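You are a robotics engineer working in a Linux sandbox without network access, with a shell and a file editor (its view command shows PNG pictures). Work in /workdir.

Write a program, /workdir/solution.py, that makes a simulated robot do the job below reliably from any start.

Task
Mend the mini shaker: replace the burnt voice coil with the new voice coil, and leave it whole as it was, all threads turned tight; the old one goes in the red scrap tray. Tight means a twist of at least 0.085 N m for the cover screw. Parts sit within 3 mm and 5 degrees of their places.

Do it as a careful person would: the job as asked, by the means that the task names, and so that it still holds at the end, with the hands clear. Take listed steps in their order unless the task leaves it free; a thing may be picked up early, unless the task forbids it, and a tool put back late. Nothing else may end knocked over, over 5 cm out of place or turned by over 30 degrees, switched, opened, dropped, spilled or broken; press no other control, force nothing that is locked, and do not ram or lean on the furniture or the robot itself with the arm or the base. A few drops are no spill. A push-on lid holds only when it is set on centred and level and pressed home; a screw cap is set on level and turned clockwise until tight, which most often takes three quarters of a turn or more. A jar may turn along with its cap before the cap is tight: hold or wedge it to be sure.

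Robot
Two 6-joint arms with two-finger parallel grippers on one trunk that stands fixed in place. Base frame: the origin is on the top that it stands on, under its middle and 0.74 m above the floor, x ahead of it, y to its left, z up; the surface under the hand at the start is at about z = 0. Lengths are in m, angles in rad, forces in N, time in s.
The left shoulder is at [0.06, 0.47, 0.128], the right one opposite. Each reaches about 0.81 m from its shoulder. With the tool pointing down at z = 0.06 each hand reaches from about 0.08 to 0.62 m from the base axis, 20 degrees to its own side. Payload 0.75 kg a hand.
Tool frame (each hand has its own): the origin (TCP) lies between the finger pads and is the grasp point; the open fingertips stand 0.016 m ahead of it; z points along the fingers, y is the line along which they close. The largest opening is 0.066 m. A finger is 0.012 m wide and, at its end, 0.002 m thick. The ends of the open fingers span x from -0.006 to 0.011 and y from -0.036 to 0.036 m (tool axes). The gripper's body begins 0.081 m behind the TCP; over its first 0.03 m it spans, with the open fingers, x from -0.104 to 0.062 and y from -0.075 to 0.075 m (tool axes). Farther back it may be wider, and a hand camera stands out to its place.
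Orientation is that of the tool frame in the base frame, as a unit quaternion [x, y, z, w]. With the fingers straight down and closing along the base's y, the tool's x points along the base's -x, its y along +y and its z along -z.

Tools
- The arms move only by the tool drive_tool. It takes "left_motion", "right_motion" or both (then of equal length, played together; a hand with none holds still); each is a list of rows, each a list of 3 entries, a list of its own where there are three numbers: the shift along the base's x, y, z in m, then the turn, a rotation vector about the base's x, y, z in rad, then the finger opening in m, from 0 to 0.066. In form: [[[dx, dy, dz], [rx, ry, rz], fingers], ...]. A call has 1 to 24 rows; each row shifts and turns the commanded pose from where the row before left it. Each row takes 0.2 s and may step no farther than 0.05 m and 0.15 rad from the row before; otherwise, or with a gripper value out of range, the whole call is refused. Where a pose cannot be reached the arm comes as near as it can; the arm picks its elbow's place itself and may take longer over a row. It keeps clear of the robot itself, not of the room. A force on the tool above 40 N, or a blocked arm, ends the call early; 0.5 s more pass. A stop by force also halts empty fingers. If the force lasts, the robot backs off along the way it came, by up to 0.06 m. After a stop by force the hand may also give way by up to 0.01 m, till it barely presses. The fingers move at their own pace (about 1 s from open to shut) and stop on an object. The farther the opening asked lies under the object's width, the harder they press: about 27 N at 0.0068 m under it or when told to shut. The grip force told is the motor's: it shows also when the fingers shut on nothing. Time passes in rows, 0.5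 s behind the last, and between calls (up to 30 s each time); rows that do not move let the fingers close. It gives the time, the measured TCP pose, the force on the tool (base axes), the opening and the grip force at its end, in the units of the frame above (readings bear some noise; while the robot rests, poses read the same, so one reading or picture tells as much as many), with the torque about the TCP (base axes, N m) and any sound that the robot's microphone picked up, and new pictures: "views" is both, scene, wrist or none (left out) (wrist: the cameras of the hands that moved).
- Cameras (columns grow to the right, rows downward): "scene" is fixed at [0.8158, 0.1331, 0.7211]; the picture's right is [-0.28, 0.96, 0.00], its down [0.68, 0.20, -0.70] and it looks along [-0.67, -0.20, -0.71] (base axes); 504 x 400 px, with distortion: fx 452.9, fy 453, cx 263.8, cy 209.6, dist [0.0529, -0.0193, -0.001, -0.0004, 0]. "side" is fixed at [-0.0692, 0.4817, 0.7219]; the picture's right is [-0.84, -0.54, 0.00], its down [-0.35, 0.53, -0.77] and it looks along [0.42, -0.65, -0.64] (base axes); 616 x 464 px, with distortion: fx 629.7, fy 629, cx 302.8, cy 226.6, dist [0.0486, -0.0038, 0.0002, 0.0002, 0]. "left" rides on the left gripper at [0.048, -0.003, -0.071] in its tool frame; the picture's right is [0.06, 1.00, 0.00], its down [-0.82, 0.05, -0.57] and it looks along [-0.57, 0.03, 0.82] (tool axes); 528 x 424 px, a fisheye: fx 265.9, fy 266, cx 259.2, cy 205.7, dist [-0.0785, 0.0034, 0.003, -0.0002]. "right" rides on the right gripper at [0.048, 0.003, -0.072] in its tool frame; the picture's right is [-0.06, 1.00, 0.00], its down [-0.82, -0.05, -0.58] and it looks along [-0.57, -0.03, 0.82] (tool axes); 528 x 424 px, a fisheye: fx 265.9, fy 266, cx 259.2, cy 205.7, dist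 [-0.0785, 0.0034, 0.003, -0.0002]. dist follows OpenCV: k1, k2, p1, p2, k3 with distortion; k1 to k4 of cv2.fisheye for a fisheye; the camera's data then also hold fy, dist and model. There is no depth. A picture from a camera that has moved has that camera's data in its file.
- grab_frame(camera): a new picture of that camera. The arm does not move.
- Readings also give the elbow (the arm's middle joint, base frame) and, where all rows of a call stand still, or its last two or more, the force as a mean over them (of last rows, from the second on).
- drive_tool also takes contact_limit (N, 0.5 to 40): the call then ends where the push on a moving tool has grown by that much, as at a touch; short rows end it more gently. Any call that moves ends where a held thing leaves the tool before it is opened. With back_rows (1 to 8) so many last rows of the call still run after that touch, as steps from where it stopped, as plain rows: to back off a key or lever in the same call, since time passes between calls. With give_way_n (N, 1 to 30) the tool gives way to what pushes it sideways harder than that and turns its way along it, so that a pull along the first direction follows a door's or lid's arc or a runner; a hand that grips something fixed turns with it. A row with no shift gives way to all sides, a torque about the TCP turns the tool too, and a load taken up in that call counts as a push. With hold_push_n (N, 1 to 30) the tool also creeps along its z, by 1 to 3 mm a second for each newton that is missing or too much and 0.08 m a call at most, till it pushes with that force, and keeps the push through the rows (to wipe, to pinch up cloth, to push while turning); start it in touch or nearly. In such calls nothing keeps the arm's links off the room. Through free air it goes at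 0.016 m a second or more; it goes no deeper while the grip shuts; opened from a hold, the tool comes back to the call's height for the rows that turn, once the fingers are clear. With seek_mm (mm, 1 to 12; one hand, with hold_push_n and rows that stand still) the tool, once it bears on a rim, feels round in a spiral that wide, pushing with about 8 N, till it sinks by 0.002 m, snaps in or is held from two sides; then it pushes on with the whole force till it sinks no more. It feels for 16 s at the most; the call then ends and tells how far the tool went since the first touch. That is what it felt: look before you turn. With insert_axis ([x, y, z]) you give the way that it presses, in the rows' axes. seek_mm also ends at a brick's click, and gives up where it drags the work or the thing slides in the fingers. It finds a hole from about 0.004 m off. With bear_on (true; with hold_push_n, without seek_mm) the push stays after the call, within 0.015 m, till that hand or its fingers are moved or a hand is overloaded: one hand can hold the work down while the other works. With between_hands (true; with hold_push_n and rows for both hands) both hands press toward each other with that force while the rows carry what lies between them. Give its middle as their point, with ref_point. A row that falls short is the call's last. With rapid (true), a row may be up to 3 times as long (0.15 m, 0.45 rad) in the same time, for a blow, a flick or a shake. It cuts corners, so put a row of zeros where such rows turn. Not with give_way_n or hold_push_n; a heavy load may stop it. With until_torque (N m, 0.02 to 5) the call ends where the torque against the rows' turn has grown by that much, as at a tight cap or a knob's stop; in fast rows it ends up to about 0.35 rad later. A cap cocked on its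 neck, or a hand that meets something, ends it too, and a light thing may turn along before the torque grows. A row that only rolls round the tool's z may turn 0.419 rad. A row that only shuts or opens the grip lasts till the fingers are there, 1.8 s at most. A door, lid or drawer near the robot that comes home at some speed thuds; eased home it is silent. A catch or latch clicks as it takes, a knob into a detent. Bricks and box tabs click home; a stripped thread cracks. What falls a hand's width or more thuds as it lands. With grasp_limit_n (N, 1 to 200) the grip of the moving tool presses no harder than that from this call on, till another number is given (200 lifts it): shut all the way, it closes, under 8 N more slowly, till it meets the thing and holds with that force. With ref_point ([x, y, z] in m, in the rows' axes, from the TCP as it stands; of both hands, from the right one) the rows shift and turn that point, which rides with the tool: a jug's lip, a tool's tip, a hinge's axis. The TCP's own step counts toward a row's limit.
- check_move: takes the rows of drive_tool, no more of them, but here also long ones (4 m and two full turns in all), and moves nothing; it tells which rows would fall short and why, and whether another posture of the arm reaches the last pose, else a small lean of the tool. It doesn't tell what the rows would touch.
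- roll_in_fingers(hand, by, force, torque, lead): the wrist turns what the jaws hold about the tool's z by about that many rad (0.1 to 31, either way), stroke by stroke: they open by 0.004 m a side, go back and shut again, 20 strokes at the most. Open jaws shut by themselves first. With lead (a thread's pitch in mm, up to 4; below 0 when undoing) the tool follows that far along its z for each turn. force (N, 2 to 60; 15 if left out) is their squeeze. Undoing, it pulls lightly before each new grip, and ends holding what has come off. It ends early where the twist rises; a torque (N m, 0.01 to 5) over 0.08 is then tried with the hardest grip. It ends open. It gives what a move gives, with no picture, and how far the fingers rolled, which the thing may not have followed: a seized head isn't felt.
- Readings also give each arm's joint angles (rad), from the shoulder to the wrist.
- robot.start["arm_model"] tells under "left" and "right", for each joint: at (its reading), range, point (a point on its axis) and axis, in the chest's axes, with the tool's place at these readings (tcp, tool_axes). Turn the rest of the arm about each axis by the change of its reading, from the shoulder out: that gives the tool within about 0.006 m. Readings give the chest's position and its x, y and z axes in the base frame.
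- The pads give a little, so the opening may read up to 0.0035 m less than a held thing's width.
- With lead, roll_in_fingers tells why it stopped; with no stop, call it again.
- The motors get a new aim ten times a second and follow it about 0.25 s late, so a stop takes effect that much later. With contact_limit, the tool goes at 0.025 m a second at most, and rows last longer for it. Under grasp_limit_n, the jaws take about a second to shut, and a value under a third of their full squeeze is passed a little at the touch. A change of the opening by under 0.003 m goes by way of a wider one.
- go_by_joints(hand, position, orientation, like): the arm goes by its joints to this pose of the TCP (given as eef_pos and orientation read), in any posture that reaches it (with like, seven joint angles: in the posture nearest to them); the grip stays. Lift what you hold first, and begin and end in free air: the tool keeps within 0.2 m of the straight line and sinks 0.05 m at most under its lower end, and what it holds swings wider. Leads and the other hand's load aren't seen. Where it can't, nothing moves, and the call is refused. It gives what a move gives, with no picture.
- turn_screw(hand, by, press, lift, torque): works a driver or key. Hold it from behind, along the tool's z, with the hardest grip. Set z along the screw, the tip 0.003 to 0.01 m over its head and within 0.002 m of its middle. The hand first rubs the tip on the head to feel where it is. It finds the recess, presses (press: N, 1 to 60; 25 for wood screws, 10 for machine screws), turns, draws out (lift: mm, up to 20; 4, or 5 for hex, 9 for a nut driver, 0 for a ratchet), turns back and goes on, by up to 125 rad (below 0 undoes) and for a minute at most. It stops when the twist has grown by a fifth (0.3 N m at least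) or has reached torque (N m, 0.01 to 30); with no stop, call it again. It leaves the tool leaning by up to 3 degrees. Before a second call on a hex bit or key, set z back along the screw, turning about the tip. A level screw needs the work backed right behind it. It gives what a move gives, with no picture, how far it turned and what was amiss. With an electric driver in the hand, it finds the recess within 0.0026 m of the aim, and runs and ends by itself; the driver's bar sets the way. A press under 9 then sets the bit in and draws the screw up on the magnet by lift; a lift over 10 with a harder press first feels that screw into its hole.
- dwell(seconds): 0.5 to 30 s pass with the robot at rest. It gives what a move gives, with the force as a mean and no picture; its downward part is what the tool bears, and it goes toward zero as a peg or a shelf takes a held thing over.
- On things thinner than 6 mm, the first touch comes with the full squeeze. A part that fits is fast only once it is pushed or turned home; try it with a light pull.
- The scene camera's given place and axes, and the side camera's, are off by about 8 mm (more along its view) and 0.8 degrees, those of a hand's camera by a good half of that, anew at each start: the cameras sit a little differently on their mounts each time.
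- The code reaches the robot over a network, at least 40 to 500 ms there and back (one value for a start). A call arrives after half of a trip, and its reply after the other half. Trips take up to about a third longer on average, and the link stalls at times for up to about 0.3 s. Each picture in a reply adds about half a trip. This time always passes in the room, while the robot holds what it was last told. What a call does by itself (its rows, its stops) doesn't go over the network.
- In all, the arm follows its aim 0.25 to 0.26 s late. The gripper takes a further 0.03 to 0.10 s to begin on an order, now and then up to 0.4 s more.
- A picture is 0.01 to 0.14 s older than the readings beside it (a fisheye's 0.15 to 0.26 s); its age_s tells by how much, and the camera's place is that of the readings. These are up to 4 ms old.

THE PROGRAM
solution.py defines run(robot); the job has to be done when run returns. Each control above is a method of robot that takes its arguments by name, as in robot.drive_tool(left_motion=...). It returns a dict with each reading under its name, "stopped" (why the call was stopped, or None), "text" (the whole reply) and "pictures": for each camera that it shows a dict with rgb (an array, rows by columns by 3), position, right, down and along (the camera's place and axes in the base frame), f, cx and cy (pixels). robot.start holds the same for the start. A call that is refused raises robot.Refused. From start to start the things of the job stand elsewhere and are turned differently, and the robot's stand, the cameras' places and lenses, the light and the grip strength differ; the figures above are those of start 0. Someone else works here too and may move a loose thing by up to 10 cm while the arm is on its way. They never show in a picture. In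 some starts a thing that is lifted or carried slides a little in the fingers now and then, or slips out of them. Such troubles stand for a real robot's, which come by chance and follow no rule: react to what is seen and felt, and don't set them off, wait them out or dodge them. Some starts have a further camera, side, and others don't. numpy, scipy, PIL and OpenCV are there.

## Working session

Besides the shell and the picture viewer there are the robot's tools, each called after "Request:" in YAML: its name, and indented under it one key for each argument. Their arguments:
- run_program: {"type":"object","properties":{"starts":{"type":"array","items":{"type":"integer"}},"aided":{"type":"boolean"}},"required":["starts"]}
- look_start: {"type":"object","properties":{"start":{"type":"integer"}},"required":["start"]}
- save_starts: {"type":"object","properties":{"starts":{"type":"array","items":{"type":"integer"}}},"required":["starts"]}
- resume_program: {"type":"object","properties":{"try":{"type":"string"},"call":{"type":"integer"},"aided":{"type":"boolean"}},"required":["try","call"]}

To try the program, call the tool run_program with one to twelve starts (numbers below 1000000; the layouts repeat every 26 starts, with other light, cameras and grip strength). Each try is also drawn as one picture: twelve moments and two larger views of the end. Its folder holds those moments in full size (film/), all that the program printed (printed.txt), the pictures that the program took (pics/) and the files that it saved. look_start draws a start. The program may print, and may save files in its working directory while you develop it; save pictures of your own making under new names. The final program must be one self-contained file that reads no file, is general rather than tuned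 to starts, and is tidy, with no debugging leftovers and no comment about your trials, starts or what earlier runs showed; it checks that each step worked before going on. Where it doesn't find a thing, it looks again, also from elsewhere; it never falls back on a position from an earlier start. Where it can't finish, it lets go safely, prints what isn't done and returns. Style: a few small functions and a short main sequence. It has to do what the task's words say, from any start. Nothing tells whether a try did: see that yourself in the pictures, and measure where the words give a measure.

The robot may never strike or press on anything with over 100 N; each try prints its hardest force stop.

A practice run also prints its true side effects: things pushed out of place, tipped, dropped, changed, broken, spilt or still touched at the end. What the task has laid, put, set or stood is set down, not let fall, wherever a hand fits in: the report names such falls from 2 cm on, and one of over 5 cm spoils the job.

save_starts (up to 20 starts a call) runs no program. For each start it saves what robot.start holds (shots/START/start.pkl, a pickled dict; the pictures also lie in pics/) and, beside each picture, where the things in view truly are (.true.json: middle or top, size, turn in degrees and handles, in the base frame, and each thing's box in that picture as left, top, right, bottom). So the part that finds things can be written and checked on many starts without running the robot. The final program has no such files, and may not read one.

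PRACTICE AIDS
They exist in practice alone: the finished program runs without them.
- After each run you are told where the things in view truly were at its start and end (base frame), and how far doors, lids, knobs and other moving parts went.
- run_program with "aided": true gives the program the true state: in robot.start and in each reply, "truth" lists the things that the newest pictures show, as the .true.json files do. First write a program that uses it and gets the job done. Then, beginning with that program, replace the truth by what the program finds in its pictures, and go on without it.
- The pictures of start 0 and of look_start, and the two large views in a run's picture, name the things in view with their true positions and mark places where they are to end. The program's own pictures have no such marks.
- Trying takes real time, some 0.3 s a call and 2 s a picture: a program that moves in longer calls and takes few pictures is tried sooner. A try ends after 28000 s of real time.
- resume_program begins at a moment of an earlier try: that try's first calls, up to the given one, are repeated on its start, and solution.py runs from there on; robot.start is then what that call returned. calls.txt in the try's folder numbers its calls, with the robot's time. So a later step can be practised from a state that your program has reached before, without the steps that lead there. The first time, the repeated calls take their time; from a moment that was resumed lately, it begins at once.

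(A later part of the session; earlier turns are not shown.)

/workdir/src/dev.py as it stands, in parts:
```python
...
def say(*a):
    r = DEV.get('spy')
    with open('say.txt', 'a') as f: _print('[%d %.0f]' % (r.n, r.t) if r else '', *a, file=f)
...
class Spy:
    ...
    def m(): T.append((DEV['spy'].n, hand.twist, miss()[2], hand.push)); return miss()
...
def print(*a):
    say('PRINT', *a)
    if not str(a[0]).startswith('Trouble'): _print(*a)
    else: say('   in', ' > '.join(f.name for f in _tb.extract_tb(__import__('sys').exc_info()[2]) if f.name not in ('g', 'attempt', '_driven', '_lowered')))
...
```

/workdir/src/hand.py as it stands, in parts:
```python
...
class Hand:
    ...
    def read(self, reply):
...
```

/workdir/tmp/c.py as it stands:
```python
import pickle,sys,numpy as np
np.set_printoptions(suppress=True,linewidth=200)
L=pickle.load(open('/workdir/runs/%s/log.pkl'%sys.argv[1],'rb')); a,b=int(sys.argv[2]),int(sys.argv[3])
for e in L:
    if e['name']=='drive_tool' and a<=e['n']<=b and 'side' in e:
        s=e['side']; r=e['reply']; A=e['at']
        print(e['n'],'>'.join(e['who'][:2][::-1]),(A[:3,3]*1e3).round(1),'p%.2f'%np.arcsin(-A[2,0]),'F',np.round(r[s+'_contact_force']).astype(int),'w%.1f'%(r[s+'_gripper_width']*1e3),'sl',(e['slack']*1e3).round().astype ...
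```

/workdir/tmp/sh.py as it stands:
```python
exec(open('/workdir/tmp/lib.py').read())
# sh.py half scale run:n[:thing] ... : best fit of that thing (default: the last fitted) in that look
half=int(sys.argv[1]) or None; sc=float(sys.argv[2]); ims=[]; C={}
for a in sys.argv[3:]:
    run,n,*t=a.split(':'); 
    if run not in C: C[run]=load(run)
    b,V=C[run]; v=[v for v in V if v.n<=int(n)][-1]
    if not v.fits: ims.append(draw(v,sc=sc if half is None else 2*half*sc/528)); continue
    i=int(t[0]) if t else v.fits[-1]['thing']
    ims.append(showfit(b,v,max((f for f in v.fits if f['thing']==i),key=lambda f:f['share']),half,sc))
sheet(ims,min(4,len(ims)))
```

View /workdir/tmp/m.png

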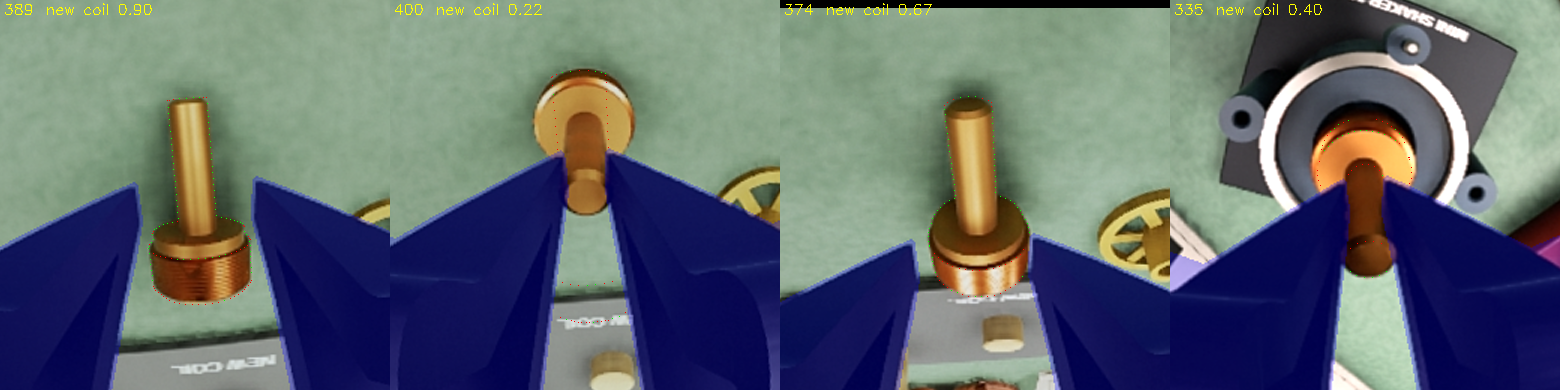

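```bash
cd /workdir && awk -F'[][ ]' '$2>=800 && $2<=925' runs/050_start86/say.txt | cut -c1-135 | grep -vE "   in |recover|^    " | tail -42; python tmp/sh.py 100 2 050_start86:858:7 050_start86:866:7 050_start86:874:7 050_start86:886:6
```

```text
[800 1273]   fit hex key 0.94 at [ 316.7 -389.8  112.5] yaw -7 tilt 2.3 moved [-1.2 -0.1  1.4 -0.4  1.8 -0.1]
[800 1273]   fit key's holder 1.00 at [ 337.  -390.2   19.9] yaw -6 tilt 0.5 moved [ 0.3  0.4  0.2  0.5 -0.1  0.1]
[812 1291] lowered from [-0.8  0.7 34.7] miss [ 2.4  3.9 32.9] F 7
[814 1292]   fit hex key 0.88 at [ 338.1 -386.    88.6] yaw -6 tilt 0.7 moved [-1.2 -0.   0.5 -0.1  1.  -0.6]
[834 1322] lowered from [-0.   0.3 35.4] miss [-0.1 -0.2  1.6] F 6
[836 1323]   fit hex key 0.63 at [ 336.6 -390.9   59.8] yaw -6 tilt 2.9 moved [-0.1 -0.2  3.2 -0.2 -2.1  0.1]
[847 1339] lowered from [-0.3  0.9  8.4] miss [0.8 1.9 4.5] F 6
[849 1340]   fit hex key 0.66 at [ 335.8 -389.4   62.9] yaw -6 tilt 2.4 moved [-1.7  0.2  3.3  0.2 -1.7  0.4]
[856 1350] lowered from [ 0.4 -0.2  8.2] miss [0.7 0.3 8. ] F 6
[858 1351]   fit hex key 0.58 at [ 336.6 -388.9   65.2] yaw -6 tilt 1.5 moved [-1.7 -0.   2.1 -0.3 -0.7  0.4]
[861 1356] PRINT Trouble: the right hand has met something.
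[865 1361]   fit hex key 0.75 at [ 315.3 -387.9  112.6] yaw -6 tilt 3.8 moved [-2.1  0.4 -2.5  0.1  4.   0.6]
[865 1361]   fit key's holder 1.00 at [ 335.7 -388.8   19.8] yaw -6 tilt 0.5 moved [-1.2  1.4 -0.1  0.3  0.1  0. ]
[869 1368] PRINT Trouble: the right hand has met something.
[873 1373]   fit hex key 0.90 at [ 315.5 -390.   101.6] yaw -8 tilt 3.2 moved [ 4.2 -0.3 -5.8  0.6  2.2 -1.7]
[873 1373]   fit key's holder 0.99 at [ 336.  -388.9   19.5] yaw -6 tilt 0.4 moved [ 0.2 -0.2 -0.3 -0.1  0.  -0. ]
[886 1392] lowered from [ 0.2  1.3 35.8] miss [ 3.8  3.9 33.7] F 7
[888 1393]   fit hex key 0.90 at [ 337.6 -385.2   89.4] yaw -6 tilt 1.0 moved [-1.5 -0.1  0.9 -0.3  0.8 -0.3]
[895 1403] lowered from [-0.1 -0.3 35.1] miss [ 3.2  0.6 34.5] F 7
[897 1404]   fit hex key 0.88 at [ 340.9 -388.8   88.5] yaw -6 tilt 0.1 moved [ 1.  -0.2 -1.3  0.2  1.1  0.2]
[918 1435] lowered from [-0.  -0.  35.5] miss [0.3 0.5 1.1] F 6
[920 1436]   fit hex key 0.69 at [ 335.3 -388.9   57.6] yaw -6 tilt 1.3 moved [-1.2  0.2  1.7 -0.2 -0.7 -0.3]Traceback (most recent call last):
  File "/workdir/tmp/sh.py", line 10, in <module>
    ims.append(showfit(b,v,max((f for f in v.fits if f['thing']==i),key=lambda f:f['share']),half,sc))
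                           ~~~^^^^^^^^^^^^^^^^^^^^^^^^^^^^^^^^^^^^^^^^^^^^^^^^^^^^^^^^^^^^^^
ValueError: max() iterable argument is empty
```

View /workdir/tmp/m.png

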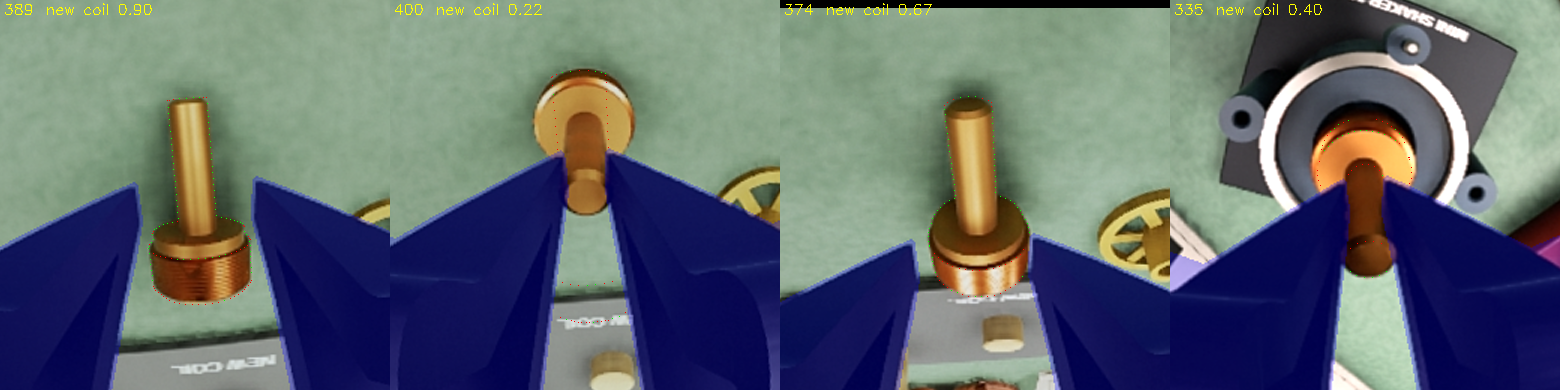

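```bash
cd /workdir && awk -F'[][ ]' '$2>=921 && $2<=1004' runs/050_start86/say.txt | cut -c1-135 | grep -vE "   in |recover|^    " | head -16; echo; awk -F'[][ ]' '$2>=770 && $2<=892' runs/050_start89/say.txt | cut -c1-135 | grep -vE "   in |recover|^    " | tail -22; python tmp/sh.py 0 0.85 050_start86:800:6 050_start86:836:6 050_start86:920:6 050_start86:897:6
```

```text
[933 1454] lowered from [-0.2 -0.3  5.9] miss [2.4 1.  2.5] F 7
[935 1455]   fit hex key 0.73 at [ 337.3 -388.4   57.5] yaw -6 tilt 1.5 moved [-1.2  0.1  0.3  0.4  1.7  0.3]
[944 1468] lowered from [ 0.4 -0.   7.1] miss [2.5 1.5 2.7] F 8
[946 1469]   fit hex key 0.75 at [ 336.9 -388.    58.4] yaw -5 tilt 0.7 moved [-1.5  0.2  0.9  0.2  0.6  0.6]
[958 1486] lowered from [0.1 0.2 6.7] miss [3.  1.8 3.3] F 8
[960 1487]   fit hex key 0.75 at [ 338.6 -388.3   58.6] yaw -6 tilt 1.2 moved [-1.4  0.2  0.5 -0.1  1.4 -0.9]
[971 1503] lowered from [-1.  -0.7  4.4] miss [ 1.2 -0.2  3.7] F 8
[973 1504]   fit hex key 0.78 at [ 336.3 -388.2   59.2] yaw -7 tilt 0.5 moved [-1.2  0.   0.6  0.1  0.4 -0.6]
[985 1521] lowered from [0.4 0.  7.2] miss [1.8 1.2 4.1] F 6
[987 1522]   fit hex key 0.73 at [ 337.8 -389.    59.9] yaw -7 tilt 1.0 moved [-0.9  0.2  0.5  0.2  0.1 -0.4]
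[993 1531] lowered from [-0.1 -0.   7.2] miss [1.8 0.4 4.7] F 7
[995 1532]   fit hex key 0.68 at [ 338.2 -388.4   60. ] yaw -5 tilt 0.4 moved [-1.3  0.1  0.6  0.1  0.5  0. ]
[1002 1542] lowered from [0.3 0.3 5.5] miss [2.4 0.2 5. ] F 6
[1004 1543]   fit hex key 0.65 at [ 335.5 -388.9   60.5] yaw -7 tilt 0.3 moved [-0.6  0.1  0.2  0.   0.3 -0.3]
[1004 1543] PRINT Trouble: the hex key won't go into its place.

[791 1190]   fit key's holder 1.00 at [ 310.  -260.8   18.8] yaw 143 tilt 1.0 moved [ 0.1 -0.3  0.4 -0.3 -0.2 -0. ]
[799 1200] lowered from [-0.4 -0.2 35.3] miss [ 0.2  0.9 34.6] F 8
[801 1201]   fit hex key 0.93 at [ 310.3 -260.3   88.4] yaw 143 tilt 1.6 moved [-0.2 -0.2 -0.1  0.   0.8 -0.2]
[807 1208] lowered from [ 0.   0.1 34.8] miss [ 0.8  1.4 34.6] F 6
[809 1209]   fit hex key 0.90 at [ 310.5 -258.3   88.9] yaw 143 tilt 1.5 moved [-0.7  0.5  0.5 -0.2 -0.1 -0.1]
[814 1216] lowered from [-0.1  0.  35.1] miss [ 0.6  0.8 35. ] F 8
[816 1217]   fit hex key 0.91 at [ 310.2 -260.6   88.9] yaw 143 tilt 1.1 moved [-0.3  0.2  0.1  0.1  0.5 -0.1]
[821 1223] lowered from [-0.1 -0.  35.4] miss [ 1.1  1.1 35.1] F 6
[823 1224]   fit hex key 0.92 at [ 311.6 -258.6   89. ] yaw 143 tilt 1.5 moved [-0.4  0.2  0.2  0.1  0.3 -0.1]
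[829 1232] lowered from [-0.4 -0.1 35.8] miss [-0.5  0.8 35.2] F 6
[831 1232]   fit hex key 0.91 at [ 309.3 -260.3   88.8] yaw 143 tilt 1.5 moved [ 0.3 -0.2 -0.3  0.2  0.2  0.1]
[836 1239] lowered from [-0.2 -0.  34.9] miss [ 0.4  1.1 34.9] F 7
[838 1240]   fit hex key 0.91 at [ 311.7 -259.7   88.8] yaw 143 tilt 1.5 moved [-0.1  0.1  0.1 -0.1 -0.1 -0.2]
[843 1246] lowered from [ 0.1 -0.2 35. ] miss [ 0.9  1.3 35.2] F 8
[845 1247]   fit hex key 0.91 at [ 310.7 -258.2   89. ] yaw 143 tilt 1.6 moved [-0.2 -0.   0.  -0.1  0.2  0. ]
[854 1258] lowered from [ 0.4 -0.6 35.1] miss [ 0.6 -0.1 35.1] F 6
[856 1259]   fit hex key 0.90 at [ 308.8 -260.2   89.4] yaw 142 tilt 0.3 moved [-0.6  0.6  0.4  0.1 -0.  -0.4]
[865 1270] lowered from [ 1.9 -2.5 35.6] miss [ 2.3 -2.3 35.5] F 7
[867 1271]   fit hex key 0.89 at [ 313.1 -261.3   89. ] yaw 142 tilt 0.8 moved [ 0.4 -0.3 -0.3  0.  -0.1  0.2]
[890 1302] lowered from [ 0.2  0.  34.5] miss [0.3 0.1 3.3] F 9
[892 1302]   fit hex key 0.84 at [ 309.1 -260.    56.8] yaw 143 tilt 1.2 moved [ 0.2 -0.  -0.3  0.2  0.2 -0. ]
[892 1302] PRINT Trouble: the hex key won't go into its place.
```

View /workdir/tmp/m.png

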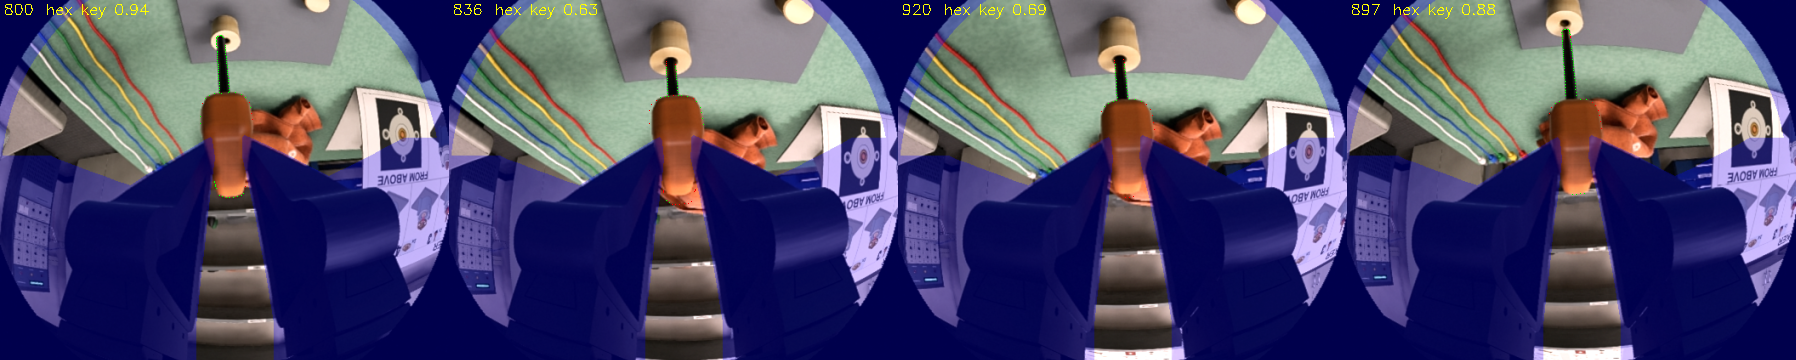

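```bash
cd /workdir && python - <<'EOF'
import glob,re,numpy as np
for f in sorted(glob.glob('runs/050_*/say.txt')+glob.glob('runs/045_*/say.txt')):
    T=open(f).read()
    if 'STEP 14' not in T: continue
    T=T[T.index('STEP 14'):]
    lo=[np.array(m.split(),float) for m in re.findall(r'lowered from .*? miss \[(.*?)\]',T)][:12]
    h=re.findall(r"holder [\d.]+ at \[(.*?)\]",T)
    print(f[5:16],'holder z',h[0].split()[-1] if h else None,' '.join('%.1f'%l[2] for l in lo))
EOF
awk -F'[][ ]' '$2>=640 && $2<=715' runs/050_start100/say.txt | cut -c1-135 | grep -vE "   in |recover|^    " | tail -18; python tmp/c.py 050_start100 688 712 | cut -c1-110
```

```text
045_start64 holder z 20.7 -0.8
045_start65 holder z 20. 0.8
045_start66 holder z 17.8 33.1 35.0 31.7 31.9 1.2
045_start67 holder z 22.8 -1.4
045_start68 holder z 20.1 -0.2
045_start69 holder z 20. -0.7
045_start70 holder z 21.8 29.8 -2.5
045_start71 holder z 21.1 -1.7
045_start72 holder z 20.5 -1.9
045_start75 holder z 20.7 33.1 -1.2
050_start10 holder z None 
050_start10 holder z 18.6 33.1 1.1
050_start77 holder z 23.8 -2.1
050_start79 holder z 21.1 -0.7
050_start80 holder z 19.9 -0.8
050_start81 holder z 21. 0.2
050_start82 holder z 21.7 -1.8
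050_start83 holder z 20.4 -1.1
050_start86 holder z 19.9 32.9 1.6 4.5 8.0 33.7 34.5 1.1 2.5 2.7 3.3 3.7 4.1
050_start89 holder z 18.8 34.6 34.6 35.0 35.1 35.2 34.9 35.2 35.1 35.5 3.3 34.1 34.6
050_start99 holder z 21.4 -1.0
[667 1109] SWING [0.24 1.  ] from [ 0.1  0.  -3.4] to [ 0.7  0.7 -3.5] 
[669 1112] tighten cover screw -> None
[669 1112] KEPT 13 669
[669 1112] STEP 13 g
[673 1118]   fit hex key 0.97 at [168.3 -66.  149.6] yaw -58 tilt 1.3 moved [ 0.2 -1.1  1.  -0.8 -0.   0.9]
[673 1118]   fit shaker 0.89 at [218.2  -5.4  37.7] yaw 132 tilt 0.4 moved [ 0.5 -0.3  0.1 -0.1 -0.1  0. ]
[681 1130] lowered from [ 1.3  1.2 13.9] miss [0.9 0.7 4.7] F 7
[683 1131]   fit shaker 0.86 at [217.6  -5.3  37.7] yaw 132 tilt 0.4 moved [-0.6  0.1  0.  -0.   0.  -0. ]
[683 1131] TIP [ 0.3 -0.1 -0.8]
[694 1149] PRINT Trouble: the right hand has met something.
[700 1156]   fit hex key 0.99 at [167.6 -60.3 138.4] yaw -59 tilt 1.2 moved [ 0.1  1.7 -5.6  1.9 -0.1 -0.8]
[700 1156]   fit shaker 0.85 at [218.1  -5.4  37.8] yaw 132 tilt 0.4 moved [ 0.4 -0.1  0.  -0.   0.   0. ]
[705 1164] lowered from [-2.  -3.1  5.6] miss [-1.9 -2.4  4.6] F 6
[707 1165]   fit shaker 0.81 at [217.9  -5.2  37.8] yaw 132 tilt 0.4 moved [-0.1  0.2  0.  -0.   0.  -0. ]
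[707 1165] TIP [ 0.3 -0.2 -0.8]
[712 1177] STOPPED stopped in row 5 (right hand): the held thing left the tool; the commanded pose is now the measured one
[712 1177] SOUND ['heard: thud']
[712 1177] PRINT Trouble: the right hand was stopped in row 5 (right hand): the held thing left the tool; the commanded pose is now the
688 settle>move [247.4 -39.  195.7] p0.54 F [4 6 0] w14.8 sl [-2 -8 12  2 -1 -5]
689 settle>move [247.7 -38.8 195.6] p0.55 F [-1  0  5] w14.8 sl [ 0 14 11 -5  3  4]
690 settle>move [247.6 -38.5 195.5] p0.55 F [ 0  0 10] w14.8 sl [ 4 16 10 -8  6  0]
691 settle>move [247.4 -38.5 195.2] p0.55 F [ 0  0 10] w14.8 sl [  4  17  10 -10   5   3]
692 settle>move [247.1 -38.5 195.2] p0.55 F [ 0 -4 11] w14.8 sl [ 3 19 11 -7  5  2]
693 settle>move [246.5 -38.4 195.3] p0.55 F [-2 -3 11] w14.8 sl [ 1 21 12 -6  3  0]
694 settle>move [246.2 -38.4 195.2] p0.54 F [-4 -6 13] w14.8 sl [ 0 22 14 -5  0 -1]
695 recover>move [246.6 -38.  195.3] p0.54 F [ 0 -3 13] w14.8 sl [ 0 16 17  2 -5 -8]
697 go>move [247.5 -39.6 226.9] p0.52 F [ 2  2 -6] w14.8 sl [ -2 -24  -6  15 -10   6]
698 go>move [167.4 -66.8 226.7] p0.52 F [ 5 10  3] w14.8 sl [  1 -14   0   7  -3  -5]
699 go>move [168.5 -61.8 205.3] p0.52 F [1 2 4] w14.8 sl [-2  2  8 -4  3  1]
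701 feel_tip>move [232.6 -27.8 222.2] p0.51 F [-6 -9 -4] w14.8 sl [-2  8  2 -4  5 -6]
702 feel_tip>move [229.1 -34.  190.4] p0.49 F [ 0 -2  1] w14.8 sl [ 0 12 -4  4 -2  1]
703 feel_tip>lower [229.  -33.7 189.5] p0.49 F [-3 -4  1] w14.8 sl [ 0 12  2  0 -1  0]
704 feel_tip>lower [229.2 -33.4 189.4] p0.49 F [-2 -6  2] w14.8 sl [ 0 16  3  0 -2 -7]
705 feel_tip>lower [229.2 -33.2 189.3] p0.49 F [-2 -4  6] w14.8 sl [ 0 19  3  0 -2 -5]
706 feel_tip>relax [229.  -33.3 189.5] p0.49 F [ 0  3 -2] w14.8 sl [ 0  1 -1 -1  0  7]
708 feel_tip>move [230.5 -30.7 202.5] p0.50 F [ 3  6 -2] w14.8 sl [ -4 -11  -2   2  -1   0]
709 go>move [230.  -30.9 234.7] p0.50 F [ 2  3 -5] w14.8 sl [ -2  -7 -12  -3   9   2]
710 go>move [ 328.1 -318.9  237.9] p0.42 F [5 5 3] w14.8 sl [ -2  -1  10 -11  -4  10]
711 go>move [ 340.4 -356.6  238.1] p0.50 F [5 4 4] w14.8 sl [ -8  -2  12  -6 -12   2]
712 go>move [ 343.3 -357.1  184. ] p0.50 F [-1 -2 -2] w0.0 sl [0 0 0 0 0 0]
```

```bash
cd /workdir && wc -l src/*.py && cat src/carry.py
```

```text
  233 src/bench.py
  271 src/carry.py
  120 src/dev.py
  266 src/hand.py
  122 src/kin.py
   50 src/main.py
  188 src/models.py
  222 src/screws.py
   10 src/t1.py
   17 src/t2.py
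   15 src/t3.py
   22 src/t4.py
   27 src/t5.py
   34 src/t6.py
   13 src/t7.py
  259 src/vis.py
 1869 total


# ---------------------------------------------------------------- carrying

LIFT, HOVER = 0.052, 0.035  # straight up by these, any part is clear of its seat, and the fingers of any part
FACET = np.pi / 4  # the fingers sit firmest on the cover's boss and the ring's hub at multiples of this from their axes
SWINGS = FACET * np.array([0, 1, -1, 2, -2, 3, -3, 4])
PITCHES = np.arange(8, -5, -1) / 10
SPIRAL = [np.zeros(3)] * 2 + [rot(UP * 2.4 * k) @ [0.0005 * np.sqrt(k), 0, 0] for k in range(2, 10)]


def bearing(frame):
    """The yaw of a thing at frame; of a lying one, the way that its foot points."""
    return np.arctan2(-frame[1, 2], -frame[0, 2]) if lies(frame) else yaw_of(frame)


def gripping(thing, frame, swing, pitch):
    """The tool's pose in which the fingers have the thing at frame, turned by swing from its bearing."""
    tool = hanging(apply(frame, UP * thing.pinch), bearing(frame) + swing, pitch) @ pose(-PAD)
    return raised(tool, max(thing.bottom(frame) - apply(tool, FINGER)[:, 2].min(), 0))


def workable(bench, hand, thing, tool, stretch=STRETCH):
    """Whether the hand can come down to that pose, with its fingers open for the thing."""
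    return -0.95 < -tool[2, 0] < 0.73 and hand.reaches(tool, stretch=stretch) and hand.reaches(raised(tool, LIFT)) \
        and bench.clear(raised(tool, 0.004), thing)


def grasps(hand, thing, frame):
    """The swings at which the fingers fit the thing at frame, the handiest first."""
    if lies(frame):
        return 0.0, np.pi
    swing = hand.heading(frame[:3, 3]) - yaw_of(frame)
    return swing - (wrap(swing, FACET) if thing.period else 0.0) + SWINGS


def plan(bench, thing, start, goal, keep_yaw):
    """The hand, its swing and pitch for taking the thing from start to goal, and the thing's pose there; or None.

    A lying thing that has to end upright is taken with the tool tipped towards its foot, and brought with it tipped back.
    """
    best = 0.7 if lies(start) and not lies(goal) else 0.0
    pitches = sorted(PITCHES, key=lambda pitch: abs(pitch - best) + (pitch < 0 and not lies(start)))
    ends = [apply(frame, UP * thing.middle) for frame in (start, goal)]
    hands = sorted(bench.hands, key=lambda hand: max(map(hand.distance, ends)))
    for (stretch, pitch), hand in product(chain(product([FIRM], pitches[:5]), product([STRETCH], pitches)), hands):
        for swing in grasps(hand, thing, start):
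            tool = gripping(thing, start, swing, pitch)
            if workable(bench, hand, thing, tool, stretch):
                hold = inv(tool) @ start
                tool = goal @ inv(hold)
                for tool in [tool] if keep_yaw else [facing(tool, ends[1], yaw) for yaw in hand.heading(ends[1]) + SWINGS]:
                    if workable(bench, hand, thing, tool, stretch):
                        return hand, swing, pitch, tool @ hold
    return None


def within_reach(bench, thing):
    return plan(bench, thing, thing.at, thing.at, True) is not None


def holds(hand, thing):
    return hand.width > max(thing.width - 0.004, 0.002)


def check_hold(bench, hand):
    """Looks at how the held thing sits in the fingers, which may all but hide a screw. Gives that picture."""
    thing, view = bench.held(hand), hand.look()
    for wider, sunk in ((1, 0), (3, 0), (2, 0.007), (2, 0.014)):
        if holds(hand, thing) and (bench.track(view, thing, wider * SLID, hand.at[:3, :3], sunk) or thing in bench.screws):
            return view
    raise Trouble(f"the {thing.name} has slipped in the fingers")


def check_aim(bench, hand, base, spread):
    """Looks at the held thing, and at the base that it is bound for."""
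    view = check_hold(bench, hand)
    if base and not bench.track(view, base, spread):
        raise Trouble(f"the {base.name} has been moved")


def pick(bench, hand, thing, tool):
    """Takes the thing and lifts it clear; tool gives the hand's pose for wherever the thing is."""
    bench.go(hand, raised(tool(), HOVER), thing.opening)
    if not bench.track(hand.look(), thing.carrier or thing):
        raise Trouble(f"the {thing.name} has been moved")
    hand.move(raised(tool(), 0.004), 0.01)
    hand.settle(hand.arched(tool(), 0.004 * lies(thing.at)), 0.001, 0.0012)
    if lies(thing.at):
        hand.lower(tool())
        hand.relax()
    if not -0.003 < hand.open_to(0.0) - thing.width < 0.005:
        raise Trouble(f"the fingers missed the {thing.name}")
    thing.set(thing.at, hand)
    thing.local[1, 3] -= apply(thing.local, UP * thing.pinch)[1]
    taken, hand.pitch = hand.at, np.arcsin(-hand.at[2, 0])
    hand.move(raised(taken, 0.02), 0.004, free=False, wiggle=False)
    hand.move(raised(taken, LIFT), 0.01)
    check_hold(bench, hand)


def hover(bench, hand, base, aim):
    """Brings the held thing over the base, following that if it has been moved. aim gives the hand's pose."""
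    for _ in range(3):
        bench.go(hand, aim())
        view = check_hold(bench, hand)
        if base is None or bench.track(view, base):
            return
        bench.seek(base, chain([view], bench.views(bench.nearest(base))))
    raise Trouble(f"the {base.name} doesn't show under the hand")


def astray(thing, place):
    """How far the thing's middle is from where it is in that place."""
    return thing.point() - apply(place.at, UP * thing.middle)


def sink(bench, thing, place):
    """Lowers the held thing onto its place. Where it is held up, it is lifted and tried a little aside.

    The key's holder shows only from some way back.
    """
    hand, base, snug = thing.carrier, place.carrier, place.carrier in (bench.shaker, bench.holder)
    aim = lambda height, aside=np.zeros(3): pose(aside + UP * height) @ place.at @ inv(thing.local)
    shows, gate = base is not bench.holder, thing.gate if snug else 0.001
    hover(bench, hand, base, lambda: aim(LIFT) if shows else aim(gate) @ pose(-HOVER * UP))
    for aside in SPIRAL:
        hand.move(aim(gate + 0.006, aside), 0.01)
        if shows:
            check_aim(bench, hand, base, CLOSE)
        hand.settle(hand.arched(aim(gate, aside), 0.003), 0.0004 if snug else 0.002, 0.0015)
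        hand.lower(aim(0, aside))
        hand.relax()
        check_aim(bench, hand, base if shows else None, CLOSE)
        gate = min(gate, left := astray(thing, place)[2])
        if left < (0.008 if not snug else 0.005 if thing in bench.screws else 0.0025):
            return
    raise Trouble(f"the {thing.name} won't go into its place")


def release(bench, hand):
    """Lets go of what is held and draws the hand back."""
    thing = bench.held(hand)
    thing.set(thing.at)
    hand.relax(thing.opening)
    hand.move(raised(hand.at, HOVER), 0.01)


def put(bench, thing, place):
    hand = thing.carrier
    sink(bench, thing, place)
    release(bench, hand)
    view = hand.look()
    if not (bench.track(view, thing) and sits(bench, view, thing, place)):
        raise Trouble(f"the {thing.name} doesn't sit right")


def sits(bench, view, thing, place):
    """Whether the thing, just seen in that picture, is in its place; in the shaker it rides on that from now on."""
    base = place.carrier
    if np.linalg.norm(astray(thing, place)) > 0.08 or (base in (bench.shaker, bench.tray) and not bench.track(view, base)):
        return False
    miss = astray(thing, place)
    if base is not bench.shaker:
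        return np.hypot(*miss[:2]) < 0.04 and abs(miss[2]) < 0.025
    if np.linalg.norm(miss) > 0.0025 or tilt_of(thing.at) > 0.06 or (thing.period and abs(gap(thing.at, place.at)[5]) > 0.06):
        return False
    thing.local, thing.carrier = place.local, base
    return True


def free_spots(bench, thing, hands):
    """Points of bare mat, with room for the thing and within reach of all these hands; the nearest first."""
    away = lambda point: np.linalg.norm(GROUND[..., :2] - point[:2], axis=-1)
    room = ndimage.distance_transform_edt(bench.bare) * 0.005
    for other in bench.around(thing):
        room = np.minimum(room, away(other.point()) - other.radius - 0.02)
    room -= max(thing.radius, 0.03)
    cost = away(thing.point()) + 4 * np.maximum(0.035 - room, 0)
    for hand in hands:
        cost += 3 * np.maximum(np.abs(away(hand.chain.shoulder) - 0.39) - 0.13, 0)
    cost[(room < 0.005) | (np.abs(GROUND[..., :2] - [0.28, 0]) > [0.14, 0.46]).any(-1)] = np.inf
    for _ in range(30):
        if np.isfinite(cost).any():
            point = GROUND.reshape(-1, 3)[cost.argmin()]
            cost[away(point) < 0.04] = np.inf
            yield point


def set_down(bench, hand):
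    """Sets what is held on bare mat by feel, the way up that it was taken."""
    thing = bench.held(hand)
    for spot, swing in product(free_spots(bench, thing, [hand]), SWINGS):
        tool = hanging(spot, hand.heading(spot) + swing, hand.pitch)
        tool = pose(spot - apply(tool @ thing.local, UP * thing.middle)) @ tool
        tool = raised(tool, -min(thing.bottom(tool @ thing.local), apply(tool, FINGER)[:, 2].min()))
        if workable(bench, hand, thing, tool):
            bench.go(hand, raised(tool, LIFT))
            hand.move(raised(tool, 0.012), 0.015)
            hand.lower(raised(tool, -0.01))
            return release(bench, hand)
    raise Trouble(f"there is no room for the {thing.name}")


def transfer(bench, thing, place, keep_yaw=False):
    """Takes the thing to its place with one hand. Gives False if neither hand can."""
    way, planned = plan(bench, thing, thing.at, place.at, keep_yaw), thing.at
    if way is None:
        return False
    hand, swing, pitch, goal = way
    place.set(goal, place.carrier)
    for wanted in filter(None, (place.carrier, thing.carrier or thing)):
        bench.find(wanted, hand)
    if np.abs(apply(thing.at, thing.skin) - apply(planned, thing.skin)).max() > 0.015:
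        raise Trouble(f"the {thing.name} has been moved")
    pick(bench, hand, thing, lambda: gripping(thing, thing.at, swing, pitch))
    put(bench, thing, place)
    return True


def park(bench, thing):
    """Sets the thing aside on the mat."""
    if not any(transfer(bench, thing, Placed(pose(spot) @ thing.stance)) for spot in free_spots(bench, thing, bench.nearest(thing)[:1])):
        raise Trouble(f"there is no room for the {thing.name}")


def lay_out(bench, thing, goal):
    """Sets the thing on the mat so that a hand can take it on to goal, even if it should shift a little."""
    if not within_reach(bench, thing):
        raise Trouble(f"the fingers can't get at the {thing.name}")
    hands = bench.nearest(thing)[:1] + [min(bench.hands, key=lambda hand: hand.distance(goal[:3, 3]))]
    for spot, yaw in product(free_spots(bench, thing, hands), hands[1].heading(goal[:3, 3]) + SWINGS):
        frames = [upright(spot, yaw + slip) @ thing.stance for slip in (0, 0.2, -0.2)]
        if all(plan(bench, thing, frame, goal, bool(thing.period)) for frame in frames) and transfer(bench, thing, Placed(frames[0]), True):
            return
    raise Trouble(f"there is no room for the {thing.name}")


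def take_off(bench, thing):
    """Sees to it that the part is out of the shaker and on the mat."""
    if thing.carrier is None:
        bench.find(thing)
    if thing.bottom(thing.at) > 0.02:
        park(bench, thing)


def bring(bench, thing, base, offset=(0, 0, 0)):
    """Puts the thing into its seat in the shaker, or into the tray; by way of the mat, if no hand can do so at once."""
    if base.at is None:
        bench.find(base)
    for _ in range(4):
        view = None if thing.carrier else bench.find(thing)
        place = Placed(raised(thing.stance, 0.004) if base is bench.tray else pose(offset), base)
        if (view and sits(bench, view, thing, place)) or transfer(bench, thing, place, bool(thing.period)):
            return
        lay_out(bench, thing, place.at)
    raise Trouble(f"the {thing.name} can't be brought to the {base.name}")


def recover(bench):
    """After a mishap, takes the busy hand up into free air, and has it set down any part that it still holds."""
    hand = bench.busy
    thing = bench.held(hand)
    if thing and not holds(hand, thing):
        thing.set(thing.at)
    if not bench.held(hand):
        hand.relax(min(hand.width + 0.01, WIDE) if hand.width > 0.003 else None)
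    hand.move(hand.leaning(raised(hand.at, LIFT if hand.at[2, 3] < 0.18 else 0.0)), 0.01, free=False)
    hand.jump(hand.q + hand.sag)
    if bench.held(hand) not in (None, bench.key):
        set_down(bench, hand)
```

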